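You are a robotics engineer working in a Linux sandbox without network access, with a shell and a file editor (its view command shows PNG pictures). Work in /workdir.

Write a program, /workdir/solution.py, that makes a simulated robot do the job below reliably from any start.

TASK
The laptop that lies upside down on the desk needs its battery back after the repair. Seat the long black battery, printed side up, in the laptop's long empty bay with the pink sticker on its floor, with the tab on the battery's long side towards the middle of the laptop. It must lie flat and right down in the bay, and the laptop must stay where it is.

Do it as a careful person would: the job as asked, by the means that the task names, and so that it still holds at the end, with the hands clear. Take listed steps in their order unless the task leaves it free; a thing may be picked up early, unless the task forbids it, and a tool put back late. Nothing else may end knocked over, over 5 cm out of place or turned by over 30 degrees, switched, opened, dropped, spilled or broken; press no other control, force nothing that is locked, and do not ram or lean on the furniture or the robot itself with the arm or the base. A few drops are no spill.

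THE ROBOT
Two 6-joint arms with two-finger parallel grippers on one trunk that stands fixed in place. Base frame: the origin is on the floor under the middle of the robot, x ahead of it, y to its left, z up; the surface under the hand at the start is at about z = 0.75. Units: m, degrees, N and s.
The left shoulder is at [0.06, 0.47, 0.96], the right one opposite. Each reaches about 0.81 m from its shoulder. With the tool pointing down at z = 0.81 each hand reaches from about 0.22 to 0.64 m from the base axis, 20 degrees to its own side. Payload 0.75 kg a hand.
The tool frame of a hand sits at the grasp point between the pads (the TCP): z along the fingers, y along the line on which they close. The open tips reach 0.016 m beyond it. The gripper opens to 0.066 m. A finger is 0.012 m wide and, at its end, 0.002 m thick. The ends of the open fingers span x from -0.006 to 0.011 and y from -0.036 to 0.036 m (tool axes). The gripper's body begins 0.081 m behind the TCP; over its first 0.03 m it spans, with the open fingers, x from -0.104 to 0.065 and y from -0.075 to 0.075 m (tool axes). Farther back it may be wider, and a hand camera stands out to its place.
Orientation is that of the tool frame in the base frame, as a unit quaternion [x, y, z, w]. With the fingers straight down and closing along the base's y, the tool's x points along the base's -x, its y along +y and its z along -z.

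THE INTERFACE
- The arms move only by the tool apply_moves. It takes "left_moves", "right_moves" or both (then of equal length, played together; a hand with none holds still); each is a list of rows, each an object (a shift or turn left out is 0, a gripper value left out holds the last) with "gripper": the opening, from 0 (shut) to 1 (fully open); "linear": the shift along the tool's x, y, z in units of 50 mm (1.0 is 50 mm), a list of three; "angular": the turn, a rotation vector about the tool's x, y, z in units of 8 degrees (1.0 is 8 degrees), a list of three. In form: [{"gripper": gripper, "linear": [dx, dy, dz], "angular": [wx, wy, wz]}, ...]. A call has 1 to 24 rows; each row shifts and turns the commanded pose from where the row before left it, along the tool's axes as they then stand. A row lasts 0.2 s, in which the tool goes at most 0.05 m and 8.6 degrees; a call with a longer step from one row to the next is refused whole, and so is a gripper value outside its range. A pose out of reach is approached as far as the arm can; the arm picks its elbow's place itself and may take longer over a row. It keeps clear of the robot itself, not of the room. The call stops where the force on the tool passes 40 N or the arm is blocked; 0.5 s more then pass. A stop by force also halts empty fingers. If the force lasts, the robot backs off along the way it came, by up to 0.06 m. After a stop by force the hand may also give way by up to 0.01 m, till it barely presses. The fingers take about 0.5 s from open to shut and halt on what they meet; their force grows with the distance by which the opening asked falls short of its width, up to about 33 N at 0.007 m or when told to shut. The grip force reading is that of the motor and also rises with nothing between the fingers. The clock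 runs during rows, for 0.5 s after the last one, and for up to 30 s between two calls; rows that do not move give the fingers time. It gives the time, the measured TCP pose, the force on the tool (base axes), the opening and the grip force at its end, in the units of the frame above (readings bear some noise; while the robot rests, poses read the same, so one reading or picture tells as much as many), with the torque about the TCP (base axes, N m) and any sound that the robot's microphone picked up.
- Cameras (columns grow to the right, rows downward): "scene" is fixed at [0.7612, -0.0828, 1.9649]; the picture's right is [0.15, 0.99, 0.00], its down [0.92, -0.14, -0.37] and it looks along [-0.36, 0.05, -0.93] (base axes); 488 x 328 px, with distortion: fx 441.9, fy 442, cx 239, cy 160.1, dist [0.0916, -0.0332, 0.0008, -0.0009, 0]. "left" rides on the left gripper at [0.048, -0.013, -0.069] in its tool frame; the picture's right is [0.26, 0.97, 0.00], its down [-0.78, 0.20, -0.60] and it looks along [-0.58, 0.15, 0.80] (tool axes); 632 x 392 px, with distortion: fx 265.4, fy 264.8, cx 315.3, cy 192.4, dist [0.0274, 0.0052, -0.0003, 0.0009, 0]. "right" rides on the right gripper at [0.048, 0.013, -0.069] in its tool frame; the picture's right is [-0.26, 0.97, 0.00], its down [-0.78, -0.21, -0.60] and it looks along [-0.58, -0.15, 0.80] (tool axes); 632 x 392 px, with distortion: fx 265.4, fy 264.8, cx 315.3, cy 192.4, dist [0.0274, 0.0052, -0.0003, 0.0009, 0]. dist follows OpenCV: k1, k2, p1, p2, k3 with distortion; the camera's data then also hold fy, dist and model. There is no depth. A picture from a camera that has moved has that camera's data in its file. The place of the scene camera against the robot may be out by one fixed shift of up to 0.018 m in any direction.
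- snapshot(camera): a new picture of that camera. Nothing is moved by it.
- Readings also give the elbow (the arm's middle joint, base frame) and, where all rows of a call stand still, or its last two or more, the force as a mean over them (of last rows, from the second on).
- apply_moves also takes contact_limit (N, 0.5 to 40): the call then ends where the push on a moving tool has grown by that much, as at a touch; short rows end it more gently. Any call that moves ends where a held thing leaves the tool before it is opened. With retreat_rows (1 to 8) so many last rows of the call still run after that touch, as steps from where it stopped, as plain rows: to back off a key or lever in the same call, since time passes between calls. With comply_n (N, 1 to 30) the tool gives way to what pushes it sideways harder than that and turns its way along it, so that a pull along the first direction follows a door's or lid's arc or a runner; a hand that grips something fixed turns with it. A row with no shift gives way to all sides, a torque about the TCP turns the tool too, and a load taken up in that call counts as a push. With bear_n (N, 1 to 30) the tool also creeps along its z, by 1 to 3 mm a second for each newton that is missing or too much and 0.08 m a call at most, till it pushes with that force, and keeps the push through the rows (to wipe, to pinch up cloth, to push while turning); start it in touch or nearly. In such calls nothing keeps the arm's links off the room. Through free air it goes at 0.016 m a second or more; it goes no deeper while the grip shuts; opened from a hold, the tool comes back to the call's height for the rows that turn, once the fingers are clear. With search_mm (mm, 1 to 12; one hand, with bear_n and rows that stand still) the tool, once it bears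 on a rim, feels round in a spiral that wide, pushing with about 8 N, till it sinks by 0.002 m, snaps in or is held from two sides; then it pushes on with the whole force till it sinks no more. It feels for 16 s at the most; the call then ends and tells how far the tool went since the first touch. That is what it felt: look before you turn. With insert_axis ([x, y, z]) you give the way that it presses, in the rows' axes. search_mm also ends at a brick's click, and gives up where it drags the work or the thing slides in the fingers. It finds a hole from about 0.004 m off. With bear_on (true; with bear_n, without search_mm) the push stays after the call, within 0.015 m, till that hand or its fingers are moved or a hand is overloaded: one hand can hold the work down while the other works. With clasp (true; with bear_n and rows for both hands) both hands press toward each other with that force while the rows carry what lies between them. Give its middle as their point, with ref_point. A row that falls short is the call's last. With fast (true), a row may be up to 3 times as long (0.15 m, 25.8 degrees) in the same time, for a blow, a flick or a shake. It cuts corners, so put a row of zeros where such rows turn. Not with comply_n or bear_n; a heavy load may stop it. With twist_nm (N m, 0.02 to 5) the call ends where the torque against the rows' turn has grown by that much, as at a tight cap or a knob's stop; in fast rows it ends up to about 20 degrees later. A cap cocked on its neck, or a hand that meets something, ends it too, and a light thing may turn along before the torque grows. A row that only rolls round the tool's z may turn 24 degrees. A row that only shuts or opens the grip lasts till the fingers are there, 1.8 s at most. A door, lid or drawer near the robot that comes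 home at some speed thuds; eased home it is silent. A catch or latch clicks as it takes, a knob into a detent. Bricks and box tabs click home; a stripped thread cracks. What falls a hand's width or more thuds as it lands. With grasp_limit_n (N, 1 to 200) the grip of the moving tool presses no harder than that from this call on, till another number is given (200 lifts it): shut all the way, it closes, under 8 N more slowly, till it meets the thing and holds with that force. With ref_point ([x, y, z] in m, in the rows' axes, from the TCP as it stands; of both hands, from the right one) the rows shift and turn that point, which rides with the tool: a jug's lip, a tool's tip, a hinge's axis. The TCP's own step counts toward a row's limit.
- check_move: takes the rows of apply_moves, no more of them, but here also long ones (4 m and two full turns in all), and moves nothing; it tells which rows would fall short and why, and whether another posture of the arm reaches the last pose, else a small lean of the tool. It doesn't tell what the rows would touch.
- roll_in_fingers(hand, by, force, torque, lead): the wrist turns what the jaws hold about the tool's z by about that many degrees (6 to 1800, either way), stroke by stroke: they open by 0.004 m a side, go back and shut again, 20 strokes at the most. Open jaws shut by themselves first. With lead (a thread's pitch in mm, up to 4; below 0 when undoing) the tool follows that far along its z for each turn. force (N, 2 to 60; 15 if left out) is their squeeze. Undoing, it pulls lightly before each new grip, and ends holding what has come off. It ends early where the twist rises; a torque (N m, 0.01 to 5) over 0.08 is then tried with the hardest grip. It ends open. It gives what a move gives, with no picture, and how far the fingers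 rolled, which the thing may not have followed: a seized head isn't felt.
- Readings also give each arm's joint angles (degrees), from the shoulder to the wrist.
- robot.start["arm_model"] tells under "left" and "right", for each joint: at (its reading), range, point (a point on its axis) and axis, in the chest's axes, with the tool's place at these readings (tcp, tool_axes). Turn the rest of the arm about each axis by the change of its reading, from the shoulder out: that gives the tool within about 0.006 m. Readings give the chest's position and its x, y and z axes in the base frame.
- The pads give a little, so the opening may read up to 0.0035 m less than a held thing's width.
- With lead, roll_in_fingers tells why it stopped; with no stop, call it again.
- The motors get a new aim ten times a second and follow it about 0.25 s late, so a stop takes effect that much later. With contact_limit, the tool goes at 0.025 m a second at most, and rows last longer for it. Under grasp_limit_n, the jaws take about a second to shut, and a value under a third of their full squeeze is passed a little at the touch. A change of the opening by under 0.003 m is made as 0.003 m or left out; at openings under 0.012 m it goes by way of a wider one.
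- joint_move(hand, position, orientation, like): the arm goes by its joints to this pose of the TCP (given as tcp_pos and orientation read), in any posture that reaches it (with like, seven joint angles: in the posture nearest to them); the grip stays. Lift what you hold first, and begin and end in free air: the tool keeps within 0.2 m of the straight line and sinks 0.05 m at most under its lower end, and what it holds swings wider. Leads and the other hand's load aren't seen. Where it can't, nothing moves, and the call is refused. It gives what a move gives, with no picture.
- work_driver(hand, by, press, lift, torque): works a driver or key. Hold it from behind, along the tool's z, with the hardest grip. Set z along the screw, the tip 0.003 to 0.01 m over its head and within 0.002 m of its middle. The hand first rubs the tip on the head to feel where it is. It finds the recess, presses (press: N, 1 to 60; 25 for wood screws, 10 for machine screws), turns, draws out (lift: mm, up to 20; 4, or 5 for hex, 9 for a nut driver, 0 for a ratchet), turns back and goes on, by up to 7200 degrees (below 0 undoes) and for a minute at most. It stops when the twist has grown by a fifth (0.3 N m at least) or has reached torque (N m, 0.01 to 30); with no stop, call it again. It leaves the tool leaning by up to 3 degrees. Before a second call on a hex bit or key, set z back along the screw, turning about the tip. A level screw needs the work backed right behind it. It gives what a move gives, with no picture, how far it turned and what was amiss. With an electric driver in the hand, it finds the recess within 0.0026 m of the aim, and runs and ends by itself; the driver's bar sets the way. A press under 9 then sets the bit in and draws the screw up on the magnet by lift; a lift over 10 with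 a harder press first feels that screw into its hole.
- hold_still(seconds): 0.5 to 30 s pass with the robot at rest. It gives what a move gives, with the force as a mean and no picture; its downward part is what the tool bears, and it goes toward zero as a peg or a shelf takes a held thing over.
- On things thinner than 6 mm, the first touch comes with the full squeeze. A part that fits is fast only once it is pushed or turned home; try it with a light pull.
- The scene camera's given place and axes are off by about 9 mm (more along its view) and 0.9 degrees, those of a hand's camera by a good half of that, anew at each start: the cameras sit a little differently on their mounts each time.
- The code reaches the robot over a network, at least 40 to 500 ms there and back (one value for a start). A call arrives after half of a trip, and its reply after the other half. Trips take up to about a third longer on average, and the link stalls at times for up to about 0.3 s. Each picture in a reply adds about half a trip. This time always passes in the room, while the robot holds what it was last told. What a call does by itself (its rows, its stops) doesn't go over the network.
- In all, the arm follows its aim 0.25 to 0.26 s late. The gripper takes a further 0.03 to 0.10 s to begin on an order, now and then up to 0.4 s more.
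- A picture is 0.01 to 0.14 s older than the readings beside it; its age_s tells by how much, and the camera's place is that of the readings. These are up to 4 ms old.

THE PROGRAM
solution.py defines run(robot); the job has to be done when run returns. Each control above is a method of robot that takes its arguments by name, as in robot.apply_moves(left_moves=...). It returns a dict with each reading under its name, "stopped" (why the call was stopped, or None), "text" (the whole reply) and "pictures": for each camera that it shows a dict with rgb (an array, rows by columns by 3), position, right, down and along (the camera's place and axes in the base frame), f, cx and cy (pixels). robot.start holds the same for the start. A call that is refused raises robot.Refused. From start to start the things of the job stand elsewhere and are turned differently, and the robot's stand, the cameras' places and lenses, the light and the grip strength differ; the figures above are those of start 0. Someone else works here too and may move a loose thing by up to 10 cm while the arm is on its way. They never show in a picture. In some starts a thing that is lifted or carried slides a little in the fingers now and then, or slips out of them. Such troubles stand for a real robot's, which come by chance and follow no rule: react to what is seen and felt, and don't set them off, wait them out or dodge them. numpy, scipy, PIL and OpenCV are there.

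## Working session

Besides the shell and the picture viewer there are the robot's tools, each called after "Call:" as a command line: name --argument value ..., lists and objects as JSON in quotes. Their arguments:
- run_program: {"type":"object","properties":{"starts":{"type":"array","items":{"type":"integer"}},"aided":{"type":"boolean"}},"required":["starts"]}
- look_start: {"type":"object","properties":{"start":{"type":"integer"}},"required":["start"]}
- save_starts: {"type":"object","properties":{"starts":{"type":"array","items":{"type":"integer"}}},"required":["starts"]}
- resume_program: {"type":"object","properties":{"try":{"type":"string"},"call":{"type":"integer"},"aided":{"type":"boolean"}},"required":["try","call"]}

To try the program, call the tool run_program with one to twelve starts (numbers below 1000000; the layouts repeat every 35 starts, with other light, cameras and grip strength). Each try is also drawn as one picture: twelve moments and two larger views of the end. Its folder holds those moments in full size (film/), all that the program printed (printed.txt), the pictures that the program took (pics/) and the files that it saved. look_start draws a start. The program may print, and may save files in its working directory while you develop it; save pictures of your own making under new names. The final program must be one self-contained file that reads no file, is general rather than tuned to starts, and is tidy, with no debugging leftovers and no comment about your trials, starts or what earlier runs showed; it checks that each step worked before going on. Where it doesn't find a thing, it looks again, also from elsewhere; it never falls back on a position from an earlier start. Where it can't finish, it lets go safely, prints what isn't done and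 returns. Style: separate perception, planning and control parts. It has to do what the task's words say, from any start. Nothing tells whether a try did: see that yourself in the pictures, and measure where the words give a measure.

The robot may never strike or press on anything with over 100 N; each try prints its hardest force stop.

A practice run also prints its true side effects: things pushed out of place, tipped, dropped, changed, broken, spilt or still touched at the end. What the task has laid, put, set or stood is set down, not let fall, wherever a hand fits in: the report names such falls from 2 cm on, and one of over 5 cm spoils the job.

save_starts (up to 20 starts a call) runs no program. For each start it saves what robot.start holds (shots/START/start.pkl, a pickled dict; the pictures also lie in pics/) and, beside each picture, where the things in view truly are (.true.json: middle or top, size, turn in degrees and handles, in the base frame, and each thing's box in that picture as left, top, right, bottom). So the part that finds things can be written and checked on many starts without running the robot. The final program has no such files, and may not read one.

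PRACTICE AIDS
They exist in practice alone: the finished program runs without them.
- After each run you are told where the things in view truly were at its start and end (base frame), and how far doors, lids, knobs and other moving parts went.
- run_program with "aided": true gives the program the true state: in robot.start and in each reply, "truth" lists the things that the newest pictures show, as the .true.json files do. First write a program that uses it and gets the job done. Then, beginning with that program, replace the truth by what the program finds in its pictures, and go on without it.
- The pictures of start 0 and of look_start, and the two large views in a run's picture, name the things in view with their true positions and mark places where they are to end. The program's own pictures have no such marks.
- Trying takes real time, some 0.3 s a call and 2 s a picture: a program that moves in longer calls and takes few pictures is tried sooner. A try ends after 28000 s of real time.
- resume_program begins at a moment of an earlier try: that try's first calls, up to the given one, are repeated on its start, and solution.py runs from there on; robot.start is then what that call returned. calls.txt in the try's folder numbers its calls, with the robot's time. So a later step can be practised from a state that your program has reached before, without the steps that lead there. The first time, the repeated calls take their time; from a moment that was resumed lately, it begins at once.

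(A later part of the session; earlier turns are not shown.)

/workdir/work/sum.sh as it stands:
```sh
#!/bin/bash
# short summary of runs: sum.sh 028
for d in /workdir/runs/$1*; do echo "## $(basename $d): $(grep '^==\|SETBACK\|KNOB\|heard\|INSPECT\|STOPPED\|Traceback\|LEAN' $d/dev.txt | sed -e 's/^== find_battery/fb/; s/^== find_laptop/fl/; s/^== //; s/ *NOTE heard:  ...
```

```bash
cd /workdir && wc -l src/*.py && work/sum.sh 044
```

```text
  101 src/00_head.py
  208 src/10_models.py
  372 src/20_perception.py
  271 src/30_control.py
  275 src/40_planning.py
  448 src/50_job.py
 1675 total
## 044_start166: fl  LEAN 2 slide_lock K-0.3 ♪click K5.8 fb relay choose_places pick_up !! the battery went out of sight recover fb relay pick_up lay_down fb pick_up hook_in push_home I[-0.8 -0.8 3.8 -0. 0.8 -0. ] press ♪snap I[-0. -0.1 3.9 -0.1 0.4 0. ] slide_lock K6.0 ♪click K0.0  | The battery is seated and its lock is shut again.
## 044_start167: fl  LEAN 0 slide_lock K-0.3 ♪click K5.8 fb relay choose_places pick_up lay_down fb pick_up !! the battery isn't seen in the fingers recover SLIP !! the battery slipped out of the fingers fb pick_up hook_in push_home I[-0.6 -0.8 8.7 -0.1 9.4 0.3] push_along I[ 0.2 -1. 8.5 -0. 9. 0. ] push_along I[ 0.8 0.8 3.6 -0. 0.5 0.1] press ♪snap I[-0. -0. 3.9 -0.1 0.3 0. ] slide_lock K5.8 ♪click K-0.3  | The battery is seated and its lock is shut again.
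## 044_start168: fl  LEAN 0 slide_lock K-0.3 ♪click K5.8 fb relay choose_places pick_up lay_down fb pick_up hook_in push_home I[-2.2 0.7 8.8 -0.1 9.2 0.2] push_along I[0.3 0.1 3.7 0. 0.1 0.1] press ♪snap I[-0.1 0. 4.3 -0.2 0.5 0.1] slide_lock K5.8 ♪click K-0.3  | The battery is seated and its lock is shut again.
## 044_start169: fl  LEAN 0 slide_lock K-0.3 ♪click K6.0 fb relay choose_places pick_up lay_down fb pick_up !! the battery has been moved recover fb pick_up hook_in SLIP !! the battery slipped out of the fingers recover fb pick_up hook_in push_home I[-0.3 -1.3 8.6 -0.3 9.2 -0.1] push_along I[0.9 1. 3.8 0.2 0.5 0.1] press ♪snap I[-0.1 0. 4.3 -0.2 0.4 0. ] slide_lock K5.8 ♪click K-0.3  | The battery is seated and its lock is shut again.
## 044_start170: fl  LEAN 0 slide_lock K-0.3 ♪click K5.8 fb relay choose_places pick_up lay_down fb pick_up hook_in push_home I[-1. -0.5 8.7 -0.4 9.2 -0.3] push_along I[ 0.8 0.7 3.9 -0.3 0.7 -0. ] press ♪snap I[-0.1 0.1 4.1 -0.2 0.5 -0. ] slide_lock K5.8 ♪click K0.3  | The battery is seated and its lock is shut again.
## 044_start171: fl  LEAN 18 slide_lock K-0.3 ♪click K5.8 fb relay choose_places pick_up lay_down fb pick_up hook_in push_home I[0.1 0.5 3.6 0.2 0.2 0.1] press ♪snap I[-0. -0. 3.7 -0.1 0.2 -0. ] slide_lock K5.8 ♪click K0.0  | The battery is seated and its lock is shut again.
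## 044_start172: fl  LEAN 10 slide_lock K-0.3 ♪click K5.8 fb relay choose_places pick_up lay_down fb pick_up hook_in push_home I[0.1 0.1 8.2 0.2 8.8 0.2] push_along I[ 0.4 0. 3.6 -0.2 0.3 -0.2] press ♪snap I[ 0. -0.2 3.6 0.3 0.1 -0.1] slide_lock K5.8 ♪click K-0.3  | The battery is seated and its lock is shut again.
## 044_start173: fl  LEAN 18 slide_lock K-0.3 ♪click K5.8 fb relay choose_places pick_up lay_down fb pick_up hook_in push_home I[-0.5 -0.6 8.4 0.1 9. -0.1] push_along I[ 0.4 -0.2 3.5 0.1 0.2 0.2] press ♪snap I[-0. -0.1 3.8 -0.2 0.2 0. ] slide_lock K5.8 ♪click ♪click K0.0  | The battery is seated and its lock is shut again.
## 044_start174: fl  LEAN 0 slide_lock K-0.3 ♪click K5.5 fb relay choose_places pick_up !! the battery went out of sight recover fb relay pick_up SLIP !! the battery slipped out of the fingers recover fb relay pick_up lay_down SLIP !! the battery slipped out of the fingers recover fb pick_up hook_in push_home I[-1. -0.5 8.7 -0.2 9.1 0.2] push_along I[ 0.9 0.1 3.7 -0.3 0.5 -0.1] press ♪snap I[ 0. -0.1 3.7 0. 0.1 0. ] slide_lock K6.0 ♪click K-0.5  | The battery is seated and its lock is shut again.
```

```bash
cd /workdir && cat src/00_head.py src/10_models.py
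```

```text
"""Seat a laptop's battery in its bay with a two-armed robot.

The bolt of the battery lock juts into the bay, so the lock is slid open first.
The battery is lowered tipped, tab side first, nudged forward until its back
edge drops in, and pressed until it snaps home.  Then the lock is shut again.
If the hand that reaches the bay can't take the battery where it lies, the
other hand lays it beside the laptop.

The parts, in order: geometry, models of the things, perception, control,
planning, and the job itself.  Lengths are metres unless marked mm.  A pose is
a 4x4 matrix; "a_in_b" takes points from frame a to frame b.
"""
from contextlib import suppress
from dataclasses import dataclass
from itertools import product

import cv2
import numpy as np
from scipy.spatial.transform import Rotation

MM = 0.001


# =============================================================================
# Geometry
# =============================================================================

def pose(position=(0, 0, 0), rotation=np.eye(3)):
    matrix = np.eye(4)
    matrix[:3, :3], matrix[:3, 3] = rotation, position
    return matrix


def turn(axis, degrees):
    return pose(rotation=Rotation.from_euler(axis, degrees, degrees=True).as_matrix())


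def flat_pose(x, y, z, yaw):
    return pose((x, y, z)) @ turn("z", yaw)


def twist_pose(twist):
    """The pose for a shift and a rotation vector, given as six numbers."""
    return pose(twist[:3], Rotation.from_rotvec(twist[3:]).as_matrix())


def rotation_vector(rotation):
    return Rotation.from_matrix(rotation[:3, :3]).as_rotvec()


def inverse(matrix):
    return pose(-matrix[:3, :3].T @ matrix[:3, 3], matrix[:3, :3].T)


def transform(matrix, points):
    return np.asarray(points) @ matrix[:3, :3].T + matrix[:3, 3]


def yaw_of(matrix):
    """Heading in degrees, taken from the y axis (the long way of battery and bay)."""
    return np.degrees(np.arctan2(-matrix[0, 1], matrix[1, 1]))


def tilt_of(matrix):
    return np.degrees(np.arccos(np.clip(matrix[2, 2], -1, 1)))


def raised(matrix, height):
    return pose((0, 0, height)) @ matrix


def at_height(matrix, height):
    """The pose, made level and put at this height."""
    return flat_pose(*matrix[:2, 3], height, yaw_of(matrix))


def difference(target, start):
    """Shift and rotation vector from one pose to another, in their common frame."""
    return np.r_[target[:3, 3] - start[:3, 3], rotation_vector(target[:3, :3] @ start[:3, :3].T)]


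def displaced(start, change):
    """The converse of difference()."""
    return pose(start[:3, 3] + change[:3], twist_pose(change)[:3, :3] @ start[:3, :3])


def is_near(one, other, tolerance):
    """Whether two poses agree within `tolerance`, and within about 0.7 degrees for each mm of it."""
    gap = difference(one, other)
    return np.linalg.norm(gap[:3]) < tolerance and np.linalg.norm(gap[3:]) < 12 * tolerance


def turned_about(pivot, rotation):
    """The motion that turns things about a point by a rotation vector."""
    return pose(pivot) @ twist_pose(np.r_[0, 0, 0, rotation]) @ pose(-np.asarray(pivot))


def box_corners(xs, ys, zs):
    return np.array(list(product(xs, ys, zs)), float)


# =============================================================================
# Models of the things
# =============================================================================
# Battery frame: origin in the middle of the body's printed face, x towards the
# tab, y along the body, z up.  Bay frame: origin in the middle of the bay's
# rim, x towards the laptop's middle, y along the bay, z up.  The two frames
# are parallel when the battery is seated.

DESK_HEIGHT = 0.75
BATTERY_THICKNESS = 18 * MM
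BATTERY_X = (-22.5 * MM, 33.5 * MM)             # back edge to the tab's face
BATTERY_Y = (-104.5 * MM, 104.5 * MM)
BODY_X = (-22.5 * MM, 22.5 * MM)
TAB_Y, TAB_Z = (-56 * MM, 30 * MM), (-11.5 * MM, -4.5 * MM)
BAY_X, BAY_DEPTH = (-23.5 * MM, 23.5 * MM), 15 * MM
KNOB_X, KNOB_Y = (33 * MM, 47 * MM), (96.5 * MM, 104.5 * MM)    # the battery lock's knob, when shut
KNOB_HEIGHT = 1 * MM
LOCK_SHUT, LOCK_OPEN = 0.0, 6 * MM              # how far the knob is slid along x
LAPTOP_HEIGHT = 31 * MM
LAPTOP_X = (-33 * MM, 213 * MM)
LAPTOP_Y = (-130 * MM, 210 * MM)
SEATED = pose((0, 0, BATTERY_THICKNESS - BAY_DEPTH))

# Outline of one finger in the tool frame, y counted outwards from its pad: up
# the outer edge to the tip, across the tip, and down the inner edge.
FINGER_OUTLINE = np.array([(16.1, 15.5, -19.3), (8.5, 0.4, 16.8),
                           (-1.3, -0.1, 15.6), (-15.0, 3.7, -22.9)]) * MM
FINGERTIPS = np.array([3.6, 0, 16.2]) * MM      # midway between the two tips
TIP_CORNERS = FINGERTIPS + box_corners((-5 * MM, 5 * MM), [0], [0])

# The battery's lettering, 0.8 mm a character, from dark " " to white "@".
LETTERING_SHADES = " .:-=+*#%@"
LETTERING_CORNER_MM = (12.8, 67.2)
LETTERING_PITCH_MM = 0.8
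LETTERING = """
             ..     ..                                                     .      ..
      =+-   :%=     =%:                                           .+-     =#:     *#.
     :%%#   :%=     =%:                                           :%=     ..      ..
     =%+%:  :%= .=*=+%: .=*+: -+.  =+..+*+:  +--++:  .+*=.        :%=     :+.     =+. .=**-  -+:+*-
    .#*.%+  :%= +%**%%: *%+*%:=%- .%*.#%=##..%#*+%* .##=#*        :%=     =%:    .*%..#%*#@= +@#*%%:
    :%- *#. :%=.##. *%::%+.:%+.%* -%-.-:.=%-.##. *#.=%- -%-       :%=     =%:  .  *%.=@= .##.+@- =@=
    +%*+#%: :%=.%*  =%:-%%%%%* *#.*#..+##%%-.#*  +%.+%###%=       :%=     =%:-%%*.*%.+%-  *%.+%: -@=
   .#%###%+ :%=.%*  +%::%+:::. -%-#+ -%+.=%-.#*  +%.=%-:::.       :%=     =%::++=.*%.+@-  #%.+%: -@=
   -%=   *%.:%= #%-:#%:.%#.:*- .##%: =%=:#%=.#*  +%.-%+.=*:       :%*----.=%:     *%.-%*:-%* +%: -@=
   +%:   =%-:%= -%%#*%- -#%%*.  +%#  .#%#=#%-#*  +#. =%%%+        :%%%%%%:=%:     *#. =%%%*: +%: -%=
          .  .   ... .   ...     .     .. .. .    .   ...          ......  .      ..   .:.   ..   .





   :=    =:      -=    .=    =        .=    =: .=+=  -++:              --  .=            -: .=+=.   =.  =.  =:+
  :=+.  ==-     -=+     +.  :+        +*   :*- =-.=-.+.:+    ..:..:.  .++  .=.:.        :*- =- =-   +: :#: .+:+::.
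    +.   :-      .+     -=  =:       --+  .=-- +. :=--  =.   +=-*-=+  ---: .*=-+       .==- =- =-   -= -== -=.*==*
    +.   --      .+     .+ .+       :=.+  =:-- +. .+--  =:   +. +. +. +..= .+. +.      =.-- :*+*.   :+ =:+.+:.+. +.
    +.   --      .+      =:--       +::*:-=:==.+. :=--  =:   +. +  +.:*++*..+. +.     -=.==.+: -=    +-= =-+..+. +.
    +.   --      .+      .++.      .==+*=-==*+:+: --:= .+.   +. +  +.=:..-=.+  +.     -==**:+. :=    =*- -+= .+  +.
  -+#+-.+**+.-- =+#+:     +=          .+.   -- :+++. +++-    +. +  +:+   .+:=  =.        -- -+=+:    :#: .#- .+  +.
  ..... ....    ....                   .        ..    ..     .  .  . .    .               .  .:.      .   .   .  .

  =++=.                .                 :-       =.           .
  =. -= -=-   --=..==::+.  :=-.--:. :.-=::==-     ===: -=: -=-.+-   --:.--   --: ---..==..---
  =.  +:- =.  +.:-=:.+:-   =.:.+.-: =:=.::= +.    =:.=--.+.:.=.=.  --.=:+.  --.=.+.--=::=-=.=
  =. .+-: -:  = :-=. =:-  .=  .= -: =.=+-:- =.    =..==+==.==+:=.  -: =:=   =. =:= :=+==--: =
  =:.=-:- =.  = :-=: +:-   = ::= :- +.. +:- =..   =..=-- ::= =:=.  -: =:=   --.=.+.--=...-- =
  -==:  -=-   - .:.==: =.  :=-.: .=--.==-.: : =.  :. : -=- ==----   -=:.:    ==:.+==.:==.:: :
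                                              .                                 .=
"""


class Layer:
    """A flat drawing in mm at one height of a thing.

    Each point has a shade (0 black, 1 white), tells whether that shade is
    known, and how far it covers the layers below.
    """
    PITCH = 0.25

    def __init__(self, z, xs, ys, shade, cover=1.0):
        self.z, self.origin = z * MM, np.array([xs[0], ys[0]]) * MM
        self.x = np.arange(xs[0], xs[1], self.PITCH, dtype=np.float32)[:, None]
        self.y = np.arange(ys[0], ys[1], self.PITCH, dtype=np.float32)[None, :]
        self.image = np.empty((self.x.size, self.y.size, 3), np.float32)
        self.image[:] = (shade, 1.0, cover)
        self._softened = {}

    def _paint(self, xs, ys, distance, shade=None, known=1.0, cover=1.0):
        rows = slice(*np.searchsorted(self.x[:, 0], (xs[0] - 1, xs[1] + 1)))
        columns = slice(*np.searchsorted(self.y[0], (ys[0] - 1, ys[1] + 1)))
        share = np.clip(0.5 - distance(self.x[rows], self.y[:, columns]) / self.PITCH, 0, 1)
        for channel, value in enumerate((shade, known, cover)):
            if value is not None:
                window = self.image[rows, columns, channel]
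                window += share * (value - window)

    def box(self, xs, ys, shade=None, **kind):
        self._paint(xs, ys, lambda x, y: np.maximum(np.maximum(xs[0] - x, x - xs[1]),
                                                    np.maximum(ys[0] - y, y - ys[1])), shade, **kind)

    def spot(self, x, y, half_x, half_y, shade):
        self.box((x - half_x, x + half_x), (y - half_y, y + half_y), shade)

    def disc(self, cx, cy, radius, shade):
        self._paint((cx - radius, cx + radius), (cy - radius, cy + radius),
                    lambda x, y: np.hypot(x - cx, y - cy) - radius, shade)

    def taper(self, xs, first_ys, last_ys, shade):
        def distance(x, y):
            low, high = (np.interp(x, xs, ends) for ends in zip(first_ys, last_ys))
            return np.maximum(np.maximum(xs[0] - x, x - xs[1]), np.maximum(low - y, y - high))
        self._paint(xs, (min(first_ys + last_ys), max(first_ys + last_ys)), distance, shade)

    def sample(self, points, blur):
        """Shade, known and cover at these points (m), blurred by about `blur` (m)."""
        level = max(0, round(2 * np.log2(blur / MM / self.PITCH)))
        if level not in self._softened:
            self._softened[level] = cv2.GaussianBlur(self.image, (0, 0), 2 ** (level / 2))
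        index = ((points[..., :2] - self.origin) / (self.PITCH * MM)).astype(np.float32)
        return cv2.remap(self._softened[level], index[..., 1], index[..., 0], cv2.INTER_LINEAR)


def draw_battery():
    top = Layer(0, (-20, 20), (-102, 102), 0.24)
    top.box((-16, 16), (-70, 70), 0.2)
    lines = LETTERING.strip("\n").split("\n")
    width = max(map(len, lines))
    white = np.array([[LETTERING_SHADES.index(c) for c in line.ljust(width)] for line in lines], np.float32)
    rows, columns = np.broadcast_arrays((LETTERING_CORNER_MM[0] - top.x) / LETTERING_PITCH_MM - 0.5,
                                        (LETTERING_CORNER_MM[1] - top.y) / LETTERING_PITCH_MM - 0.5)
    top.image[..., 0] += 0.08 * cv2.remap(white, columns.copy(), rows.copy(), cv2.INTER_CUBIC)
    return [top]


def draw_laptop():
    """The underside's landmarks, from the lowest layer up."""
    shell, dark, white = 0.32, 0.08, 0.92

    floor = Layer(-15, (-60, 70), (-150, 150), dark)
    floor.box((-23.5, 23.5), (-106, 106), 0.16)
    floor.box((-15, -4.3), (-66.6, -23.2), 0.6)                 # pink sticker
    floor.box((-13.6, -8.7), (-64, -27), 0.45)
    floor.disc(5.6, -92.3, 6.3, 0.65)                           # inspection dot

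    frame = Layer(-1.6, (36, 134), (-22, 64), 0.27)             # around the memory module
    frame.box((43, 126), (-1, 52), 0.16)
    for xs, ys in (((39.5, 44.5), (-15, 4)), ((39.5, 44.5), (6, 44)), ((52, 90), (-9, -3)),
                   ((46, 120), (-2.5, 3.5)), ((52, 117), (51.5, 57)), ((125.5, 128), (4, 46))):
        frame.box(xs, ys, white)
    for y in (0, 10, 25, 40):
        frame.disc(42, y, 1.1, 0.27)
    for y in (-7.5, 17.5, 32.5):
        frame.spot(42, y, 0.65, 2, 0.27)
    for y, first, count in ((-6, 56, 5), (0.5, 50, 9), (54.25, 56, 8)):
        for k in range(0, count, 2):
            frame.disc(first + 7.5 * k, y, 1.1, 0.2)
        for k in range(1, count, 2):
            frame.spot(first + 7.5 * k, y, 2, 0.7, 0.2)
    for x in (46, 122):
        frame.disc(x, 54.5, 2.4, 0.75)
        frame.disc(x, 54.5, 1.0, 0.27)
    for x in (62, 76):
        frame.spot(x, -12.8, 2.9, 2.3, dark)
    frame.box((47.5, 123), (5, 49), 0.3, known=0)               # module under loose wires: rough only
    frame.box((52, 119), (6.5, 21), 0.72, known=0)
    frame.box((57, 99), (28, 44), 0.8, known=0)
    frame.box((45, 55), (-2, 6), known=0)

    top = Layer(0, (-80, 134), (-170, 204), shell)
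    top.box((-80, -28.5), (-170, 204), known=0)                 # the desk beyond the laptop's edges
    top.box((-80, 134), (-170, -124), known=0)
    top.box((-23.5, 23.5), (-106, 106), cover=0)                # bay
    top.box((23, 34.5), (-58, 32), 0.14)                        # notch for the tab
    top.box((24, 39), (0, 22), known=0)
    top.box((39, 129), (-17, 57.5), cover=0)
    top.taper((78, 110), (-22, -18), (-25.5, -17.5), 0.75)      # stickers
    top.box((74, 106), (59, 63.7), 0.7)
    top.box((105, 122), (-88, -38), 0.8)
    top.box((108.8, 112), (-85.5, -61), 0.6)
    top.box((115.3, 118.3), (-85.5, -59), 0.55)
    for x, y in ((79.3, -71.5), (79.3, -63), (79.3, -45.2), (87, -80), (94.5, -80), (94.5, -71.5)):
        top.disc(x, y, 3.4, 0.5)                                # round symbols
        top.disc(x, y, 2.8, shell + 0.03)
    for x, y in ((79.3, -80), (79.3, -54.5), (87, -71.5)):
        top.spot(x, y, 3.3, 3.4, 0.5)                           # square symbols
        top.spot(x, y, 2.7, 2.8, shell + 0.03)
    for x, y in ((50, 72), (119, 67), (43, 128.3)):
        top.disc(x, y, 2.8, dark)                               # screw holes
    for offset in 3.9 * np.arange(-6, 7):                       # fan grille
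        outer, inner = np.sqrt(26 ** 2 - offset ** 2), np.sqrt(max(11 ** 2 - offset ** 2, 2.2 ** 2))
        for side in (-1, 1):
            top.spot(14.8 + offset, 164.5 + side * (outer + inner) / 2, 0.95, (outer - inner) / 2, dark)
    top.box((82, 112), (73, 103), known=0)                      # small print, raised vent
    top.box((52, 135), (130, 205), known=0)
    return [floor, frame, top]


@dataclass
class Model:
    layers: list
    height: float       # of its origin when it lies on the desk
    window: tuple       # x and y range of the part that tells it from other things
    least_marks: int    # matched patches that it takes to believe a fit


BATTERY = Model(draw_battery(), DESK_HEIGHT + BATTERY_THICKNESS, ((-0.018, 0.018), (-0.09, 0.09)), 5)
LAPTOP = Model(draw_laptop(), DESK_HEIGHT + LAPTOP_HEIGHT, ((0.026, 0.132), (-0.1, 0.09)), 10)
```

```bash
cd /workdir && cat src/20_perception.py
```

```text
# =============================================================================
# Perception
# =============================================================================

class View:
    """One picture with its lens and the camera's pose as the robot reports it."""
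    _ray_tables = {}

    def __init__(self, picture):
        self.rgb = np.asarray(picture["rgb"], np.uint8)
        self.grey = cv2.GaussianBlur(self.rgb.astype(np.float32).mean(2) / 255, (0, 0), 0.6)
        self.focal = float(picture["f"])
        self.lens = np.array([[self.focal, 0, picture["cx"]],
                              [0, picture.get("fy", self.focal), picture["cy"]], [0, 0, 1.0]])
        self.distortion = np.array(picture.get("dist", np.zeros(5)), float)
        axes = np.column_stack([picture["right"], picture["down"], picture["along"]])
        self.pose = pose(picture["position"], Rotation.from_matrix(axes).as_matrix())
        self.clear = np.ones(self.grey.shape, np.uint8)         # 0 where something is known to be in the way

    def project(self, points):
        """Pixels of points given in the camera's frame."""
        depth = np.maximum(points[..., 2], 1e-4)
        x, y = points[..., 0] / depth, points[..., 1] / depth
        k1, k2, p1, p2, k3 = self.distortion
        r2 = np.minimum(x * x + y * y, 2.5)
        radial = 1 + r2 * (k1 + r2 * (k2 + r2 * k3))
        u = x * radial + 2 * p1 * x * y + p2 * (r2 + 2 * x * x)
        v = y * radial + 2 * p2 * x * y + p1 * (r2 + 2 * y * y)
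        return np.stack([u, v], -1) * self.lens.diagonal()[:2] + self.lens[:2, 2]

    def rays(self):
        """The direction of each pixel in the camera's frame, with unit depth."""
        key = (self.grey.shape, self.lens.tobytes(), self.distortion.tobytes())
        if key not in self._ray_tables:
            pixels = np.indices(self.grey.shape)[::-1].reshape(2, -1).T.astype(float)
            flat = cv2.undistortPoints(pixels[:, None], self.lens, self.distortion)[:, 0]
            table = np.column_stack([flat, np.ones(len(flat))]).astype(np.float32)
            self._ray_tables[key] = table.reshape(*self.grey.shape, 3)
        return self._ray_tables[key]

    def sample(self, image, points):
        """Values of `image` at points given in the camera's frame; 0 outside the picture."""
        pixels = np.clip(self.project(points), -1e4, 1e4).astype(np.float32)
        return cv2.remap(image, pixels[..., 0], pixels[..., 1], cv2.INTER_LINEAR)

    def region(self, points, margin):
        """Mask of the convex outline of points given in the camera's frame, grown by `margin` pixels."""
        pixels = np.clip(self.project(points[points[:, 2] > 0.005]), -5e3, 5e3).astype(np.int32)
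        mask = np.zeros_like(self.clear)
        if len(pixels) > 2:
            outline = cv2.convexHull(pixels)
            cv2.fillConvexPoly(mask, outline, 1)
            cv2.polylines(mask, [outline], True, 1, 2 * margin + 1)
        return mask > 0


# ----- The hand in its own camera --------------------------------------------

def finger_outlines(opening):
    outline = FINGER_OUTLINE + (0, opening / 2, 0)
    return outline, outline * (1, -1, 1)


def hide_fingers(view, tool_in_camera, opening, margin):
    for outer, tip, other_tip, inner in finger_outlines(opening):
        wedge = np.array([tip, other_tip, tip + 2.2 * (outer - tip), other_tip + 2.4 * (inner - other_tip)])
        view.clear[view.region(transform(tool_in_camera, wedge), margin)] = 0


def edge_directions(view):
    """A structure tensor for each pixel that saturates, so faint edges count as well."""
    logarithm = cv2.GaussianBlur(np.log(view.rgb.astype(np.float32) + 12), (0, 0), 1.0)
    gx, gy = (cv2.Sobel(logarithm, cv2.CV_32F, *order) / 8 for order in ((1, 0), (0, 1)))
    tensor = np.dstack([(gx * gx).sum(2), (gx * gy).sum(2), (gy * gy).sum(2)])
    return tensor / (tensor[..., :1] + tensor[..., 2:] + 0.04 ** 2)


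def locate_fingers(views, nominal, opening):
    """The tool's true pose in the hand camera, from the fingers' outlines in these views."""
    view, points, ahead = views[0], [], []
    for outline in finger_outlines(opening):
        for start, end, count in zip(outline, outline[1:], (14, 5, 14)):
            shares = (np.arange(count)[:, None] + 0.7) / (count + 0.4)
            points.append(start + shares * (end - start))
            ahead.append(start + (shares + 0.01) * (end - start))
    points, ahead = transform(nominal, np.vstack(points)), transform(nominal, np.vstack(ahead))
    along = view.project(ahead) - view.project(points)
    tx, ty = (along / np.linalg.norm(along, axis=1, keepdims=True)).T
    across = 1.5 * np.column_stack([ty * ty, -2 * tx * ty, tx * tx]) - (0.5, 0, 0.5)
    edges = np.mean([edge_directions(each) for each in views], axis=0)
    shift = np.zeros(3)
    for blur, reach, step in ((2.5, 18 * MM, 1.2 * MM), (1.0, 1.8 * MM, 0.3 * MM)):
        steps = np.arange(-reach, reach + step / 2, step)
        shifts = shift + box_corners(steps, steps, steps)
        found = view.sample(cv2.GaussianBlur(edges, (0, 0), blur), points + shifts[:, None])
        shift = shifts[(found * across).sum((1, 2)).argmax()]
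    return pose(shift) @ nominal


# ----- Rough search on the desk's plane --------------------------------------

def plane_grid(xs, ys, z, pitch):
    x, y = np.meshgrid(np.arange(*xs, pitch), np.arange(*ys, pitch), indexing="ij")
    return np.dstack([x, y, np.full_like(x, z)])


def composite(model, hits, blur):
    """Shade, known share and visible point, from where the lines of sight hit each layer."""
    look, seen = np.zeros((*hits[0].shape[:2], 2), np.float32), hits[0].copy()
    for layer, points in zip(model.layers, hits):
        drawn = layer.sample(points, blur)
        look += drawn[..., 2:] * (drawn[..., :2] - look)
        covered = drawn[..., 2] > 0.5
        seen[covered] = points[covered]
    return look[..., 0], look[..., 1], seen


def drawing_of(model, pitch, margin=0):
    """The model's window as seen from straight above."""
    grid = plane_grid(*(np.add(span, (-margin, margin)) for span in model.window), 0, pitch)
    return composite(model, [grid] * len(model.layers), 0.6 * pitch)[0].copy()


def softened(view, point, pitch):
    """The picture, blurred to suit a grid of this pitch around a point in the base frame."""
    footprint = np.linalg.norm(view.pose[:3, 3] - point) / view.focal
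    return cv2.GaussianBlur(view.grey, (0, 0), max(0.3, 0.5 * pitch / footprint))


def rectified(view, image, plane):
    """The picture on a grid of points in the base frame, with what is hidden filled in from around it."""
    points = transform(inverse(view.pose), plane)
    shade, clear = np.moveaxis(view.sample(np.dstack([image, view.clear]), points), 2, 0)
    clear = (clear > 0.99).astype(np.float32)
    fill = cv2.blur(shade * clear, (31, 31)) / (cv2.blur(clear, (31, 31)) + 1e-3)
    return np.where(clear, shade, fill)


def search_plane(view, model, centre, radius, pitch, count, lift=0):
    """The likeliest flat poses of a thing around `centre` (x, y), `lift` above the desk.

    Returns (score, pose) pairs, best first.
    """
    height, template = model.height + lift, drawing_of(model, pitch)
    half = radius + np.linalg.norm(np.abs(model.window).max(1))
    plane = plane_grid((centre[0] - half, centre[0] + half), (centre[1] - half, centre[1] + half), height, pitch)
    top_view = rectified(view, softened(view, (*centre, height), pitch), plane)

    peaks = []
    for yaw in range(0, 360, 4):
        rotation = turn("z", yaw)[:2, :2]
        xs, ys = (np.array(span) + (-radius, radius) for span in model.window)
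        corner = (rotation @ (xs[0], ys[0]) + half) / pitch
        size = (int(np.ptp(ys) / pitch), int(np.ptp(xs) / pitch))
        turned = cv2.warpAffine(top_view, np.column_stack([rotation[::-1, ::-1], corner[::-1]]), size,
                                flags=cv2.INTER_LINEAR | cv2.WARP_INVERSE_MAP)
        scores = contrast_match(turned, template)
        for _ in range(count):
            _, score, _, (column, row) = cv2.minMaxLoc(scores)
            x, y = centre + rotation @ (np.array([row, column]) * pitch - radius)
            peaks.append((score, flat_pose(x, y, height, yaw)))
            cv2.circle(scores, (column, row), int(0.04 / pitch), -1, -1)

    best = []
    for score, found in sorted(peaks, key=lambda pair: -pair[0]):
        gaps = [difference(found, other) for _, other in best]
        if all(np.linalg.norm(gap[:2]) > 0.04 or abs(gap[5]) > 1 for gap in gaps):
            best.append((score, found))
            if len(best) == count:
                break
    return best


def search_leaning(view, rough, roll, radius=0.045, pitch=1.5 * MM):
    """The best score and pose near `rough` for a battery that is rolled so far and may have one end up."""
    template, image = drawing_of(BATTERY, pitch), softened(view, rough[:3, 3], pitch)
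    grid = plane_grid(*(np.add(span, (-radius, radius)) for span in BATTERY.window), 0, pitch).astype(np.float32)
    peaks = []
    for lift, yaw, slope in product((0, 0.016, 0.032), range(-18, 19, 6), range(-12, 13, 6)):
        plane = at_height(rough @ turn("z", yaw), BATTERY.height + lift) @ turn("x", slope) @ turn("y", roll)
        scores = contrast_match(rectified(view, image, transform(plane, grid)), template)
        _, score, _, (column, row) = cv2.minMaxLoc(scores)
        peaks.append((score, plane @ pose((row * pitch - radius, column * pitch - radius, 0))))
    return max(peaks, key=lambda pair: pair[0])


def best_first(found, least_score):
    return [each for score, each in sorted(found, key=lambda pair: -pair[0]) if score > least_score]


def contrast_match(image, template):
    """Normalised correlation that also wants the picture to have a fair part of the template's contrast."""
    rows, columns = template.shape
    product = cv2.matchTemplate(image, template - template.mean(), cv2.TM_CCORR) / template.size
    mean, square = (cv2.blur(each, (columns, rows), anchor=(0, 0))[:product.shape[0], :product.shape[1]]
                    for each in (image, image * image))
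    return product / (template.std() * np.sqrt(np.maximum(square - mean * mean, 0) + 0.1 * template.var()))


# ----- Exact pose: draw the model, match it patch by patch, solve -------------

def render(view, model, in_camera):
    camera = inverse(in_camera).astype(np.float32)
    rays = view.rays() @ camera[:3, :3].T
    descent = np.minimum(rays[..., 2:], -0.05)
    hits = [camera[:3, 3] + rays * ((layer.z - camera[2, 3]) / descent) for layer in model.layers]
    shade, known, seen = composite(model, hits, 0.45 * np.linalg.norm(camera[:3, 3]) / view.focal)
    steep = rays[..., 2] < -0.3 * np.linalg.norm(rays, axis=2)
    return cv2.GaussianBlur(shade, (0, 0), 0.6), (known > 0.9) & steep & (view.clear > 0), seen


def match_patches(view, model, in_camera, reach):
    """Model points, the pixels where they are found, the weights of those, and how many were tried."""
    shade, usable, seen = render(view, model, in_camera)
    gy, gx = np.gradient(shade)
    inner = cv2.erode(usable.astype(np.uint8), np.ones((3, 3)))
    slope = np.dstack([gx, gy]) * inner[..., None]
    energy = (slope ** 2).sum(2)
    size = 21 if reach < 8 else 31
    stride = 14 if reach < 8 else 16
    grey = cv2.copyMakeBorder(view.grey, *[reach] * 4, cv2.BORDER_REPLICATE)
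    points, pixels, weights, tried = [], [], [], 0
    for row in range(0, shade.shape[0] - size, stride):
        for column in range(0, shade.shape[1] - size, stride):
            patch = np.s_[row:row + size, column:column + size]
            if energy[patch].sum() < 0.05 or usable[patch].mean() < 0.5:
                continue
            tried += 1
            scores = cv2.matchTemplate(grey[row:row + size + 2 * reach, column:column + size + 2 * reach],
                                       shade[patch], cv2.TM_CCOEFF_NORMED, mask=usable[patch].astype(np.uint8))
            score, shift = peak_of(np.nan_to_num(scores, nan=0, posinf=0, neginf=0))
            if score < 0.65:
                continue
            gradients = slope[patch].reshape(-1, 2)
            strengths, directions = np.linalg.eigh(gradients.T @ gradients)
            firmness = np.sqrt(np.maximum(strengths / strengths[1] - 0.08, 0) * min(1, strengths[1] / 0.3))
            point = (seen[patch] * energy[patch][..., None]).sum((0, 1)) / energy[patch].sum()
            points.append(point)
            pixels.append(view.project(transform(in_camera, point)) + shift)
            weights.append(score ** 2 * firmness[:, None] * directions.T)
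    return np.array(points), np.array(pixels), np.array(weights), tried


def peak_of(scores):
    """Height of the best score and its offset from the middle, to a fraction of a pixel."""
    reach = len(scores) // 2
    offsets = np.indices(scores.shape) - reach
    nearest = scores - 0.02 * (offsets ** 2).sum(0) / reach ** 2
    row, column = np.unravel_index(nearest.argmax(), scores.shape)
    if not (0 < row < 2 * reach and 0 < column < 2 * reach):
        return 0.0, np.zeros(2)
    s = scores[row - 1:row + 2, column - 1:column + 2]
    mixed = (s[0, 0] + s[2, 2] - s[0, 2] - s[2, 0]) / 4
    curvature = -np.array([[s[1, 0] - 2 * s[1, 1] + s[1, 2], mixed], [mixed, s[0, 1] - 2 * s[1, 1] + s[2, 1]]])
    rise = np.array([s[1, 2] - s[1, 0], s[2, 1] - s[0, 1]]) / 2
    fraction = np.linalg.pinv(curvature, 0.05) @ rise
    return s[1, 1], np.array([column, row]) - reach + np.clip(fraction, -1, 1)


def solve_pose(view, start, prior, points, pixels, weights, reach):
    """The pose that best explains the matches, ignoring stray ones, and each match's miss in pixels."""
    def misses(in_camera):
        return np.einsum("nij,nj->ni", weights, view.project(transform(in_camera, points)) - pixels)

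    prior_weight = np.diag(1 / np.array([0.03, 0.03, 0.02, 0.08, 0.08, 0.2]) ** 2)
    in_camera = start
    for scale in np.geomspace(reach, max(0.25, reach / 10), 10):
        miss = misses(in_camera)
        jacobian = np.dstack([misses(in_camera @ twist_pose(1e-6 * axis)) - miss for axis in np.eye(6)]) / 1e-6
        trust = 1 / (1 + (miss ** 2).sum(1) / scale ** 2) ** 2 / scale ** 2
        drift = difference(inverse(prior) @ in_camera, np.eye(4))
        normal = np.einsum("n,nij,nik->jk", trust, jacobian, jacobian) + prior_weight
        pull = np.einsum("n,nij,ni->j", trust, jacobian, miss) + prior_weight @ drift
        in_camera = in_camera @ twist_pose(-np.linalg.solve(normal, pull))
    return in_camera, np.linalg.norm(misses(in_camera), axis=1)


def fit_model(view, model, guess, reaches=(16, 10, 4, 3)):
    """Refine a guess of the thing's pose in the camera; None if the picture doesn't bear it out."""
    in_camera = guess
    for reach in reaches:
        points, pixels, weights, tried = match_patches(view, model, in_camera, reach)
        if len(points) < model.least_marks:
            return None
        in_camera, miss = solve_pose(view, in_camera, guess, points, pixels, weights, reach)
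    return in_camera if (miss < 0.5).sum() >= max(model.least_marks, 0.58 * tried) else None


def first_fit(view, model, guesses, **options):
    fits = (fit_model(view, model, guess, **options) for guess in guesses)
    return next((fit for fit in fits if fit is not None), None)


def recentre(view, model, in_camera, radius=0.02):
    """The pose, slid in its plane to where the drawing as a whole matches; patches alone confuse rows of holes."""
    points = transform(in_camera, plane_grid(*model.window, 0, MM))
    seen = view.sample(softened(view, (view.pose @ in_camera)[:3, 3], 1.4 * MM), points)
    scores = np.nan_to_num(cv2.matchTemplate(drawing_of(model, MM, radius), seen, cv2.TM_CCOEFF_NORMED,
                                             mask=view.sample(view.clear, points)))
    row, column = np.unravel_index(scores.argmax(), scores.shape)
    return in_camera @ pose((radius - row * MM, radius - column * MM, 0))


def find_bay(view, guess):
    """The bay's pose in the camera, if it is at or near `guess` (base frame); else None."""
    def guesses():
        yield recentre(view, LAPTOP, to_camera @ guess)
        yield to_camera @ guess
        for rough in best_first(search_plane(view, LAPTOP, guess[:2, 3], 0.14, 2 * MM, 2), 0.5):
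            yield to_camera @ rough

    to_camera = inverse(view.pose)
    return first_fit(view, LAPTOP, guesses())


def find_loose(view, guess):
    """The battery's pose in the camera, if it lies near `guess`, flat or leaning on something; else None."""
    def likeness(fit):
        seen, pitch = view.pose @ fit, 0.7 * MM
        face = rectified(view, softened(view, seen[:3, 3], pitch), transform(seen, plane_grid(*BATTERY.window, 0, pitch)))
        return contrast_match(face, drawing_of(BATTERY, pitch)).item()

    roughs = [guess] + [rough for lift in (0, LAPTOP_HEIGHT)
                        for _, rough in search_plane(view, BATTERY, guess[:2, 3], 0.14, 1.5 * MM, 2, lift)]
    guesses = best_first((search_leaning(view, *each) for each in product(roughs, range(-36, 37, 18))), 0.4)
    fits = (fit_model(view, BATTERY, inverse(view.pose) @ each) for each in [guess] + guesses[:15])
    return max((fit for fit in fits if fit is not None), key=likeness, default=None)


def track_loose(view, guess):
    """As find_loose(), but quick where the battery still lies at `guess` or has only settled from there."""
    fit = first_fit(view, BATTERY, (inverse(view.pose) @ raised(guess, -drop) for drop in (0, 6 * MM, 12 * MM)))
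    return find_loose(view, guess) if fit is None else fit


def find_held(view, guess):
    """The battery's pose in the camera, between the fingers, where it may have slid or pivoted since `guess`."""
    fit = fit_model(view, BATTERY, guess, (10, 4, 3))
    if fit is None:
        pivoted = (guess @ turn("x", pivot) for pivot in (0, 10, -10, 20, -20))
        fit = first_fit(view, BATTERY, pivoted, reaches=(24, 16, 10, 4, 3))
    return fit


def find_knob(view, bay):
    """How far the lock's knob is slid open; None if it isn't seen.  It is faint, but redder than the shell."""
    pitch, rim, slack = 0.25 * MM, 4 * MM, 3 * MM
    area = plane_grid(np.add(KNOB_X, (-rim - slack, LOCK_OPEN + rim + slack)), np.add(KNOB_Y, (-rim, rim)),
                      KNOB_HEIGHT, pitch)
    points = transform(inverse(view.pose) @ bay, area)
    redness = np.log(view.rgb.astype(np.float32) + 4) @ np.float32((1, -0.8, -0.2))
    strip = cv2.GaussianBlur(view.sample(redness, points), (0, 0), 0.5 * MM / pitch)
    knob = np.ones([round(np.ptp(span) / pitch) for span in (KNOB_X, KNOB_Y)], np.float32)
    scores = cv2.matchTemplate(strip, np.pad(knob, round(rim / pitch))[:, :strip.shape[1]], cv2.TM_CCOEFF_NORMED)
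    in_picture = view.sample(np.ones_like(view.clear), points).all()
    return scores[:, 0].argmax() * pitch - slack if in_picture and scores.max() > 0.4 else None


def hide_battery(view, in_camera, margin=3):
    for xs, ys, zs in ((BODY_X, BATTERY_Y, (-BATTERY_THICKNESS, 0)), (BATTERY_X, TAB_Y, TAB_Z)):
        view.clear[view.region(transform(in_camera, box_corners(xs, np.linspace(*ys, 12), zs)), margin)] = 0


def is_bare(view, spot):
    """Whether the desk shows no edge, its own or another thing's, where a battery at `spot` would lie."""
    pitch = 2 * MM
    area = plane_grid(np.add(BATTERY_X, (-0.015, 0.015)), np.add(BATTERY_Y, (-0.01, 0.01)), -BATTERY_THICKNESS, pitch)
    points = transform(inverse(view.pose) @ spot, area)
    seen = cv2.erode(view.sample(view.clear, points), np.ones((3, 3))) > 0
    colour = view.sample(cv2.GaussianBlur(np.log(view.rgb.astype(np.float32) + 20), (0, 0), 1.5), points)
    steps = np.linalg.norm(np.gradient(colour, axis=(0, 1)), axis=0).max(2)
    return (steps[seen] > 0.12).sum() < 12
```

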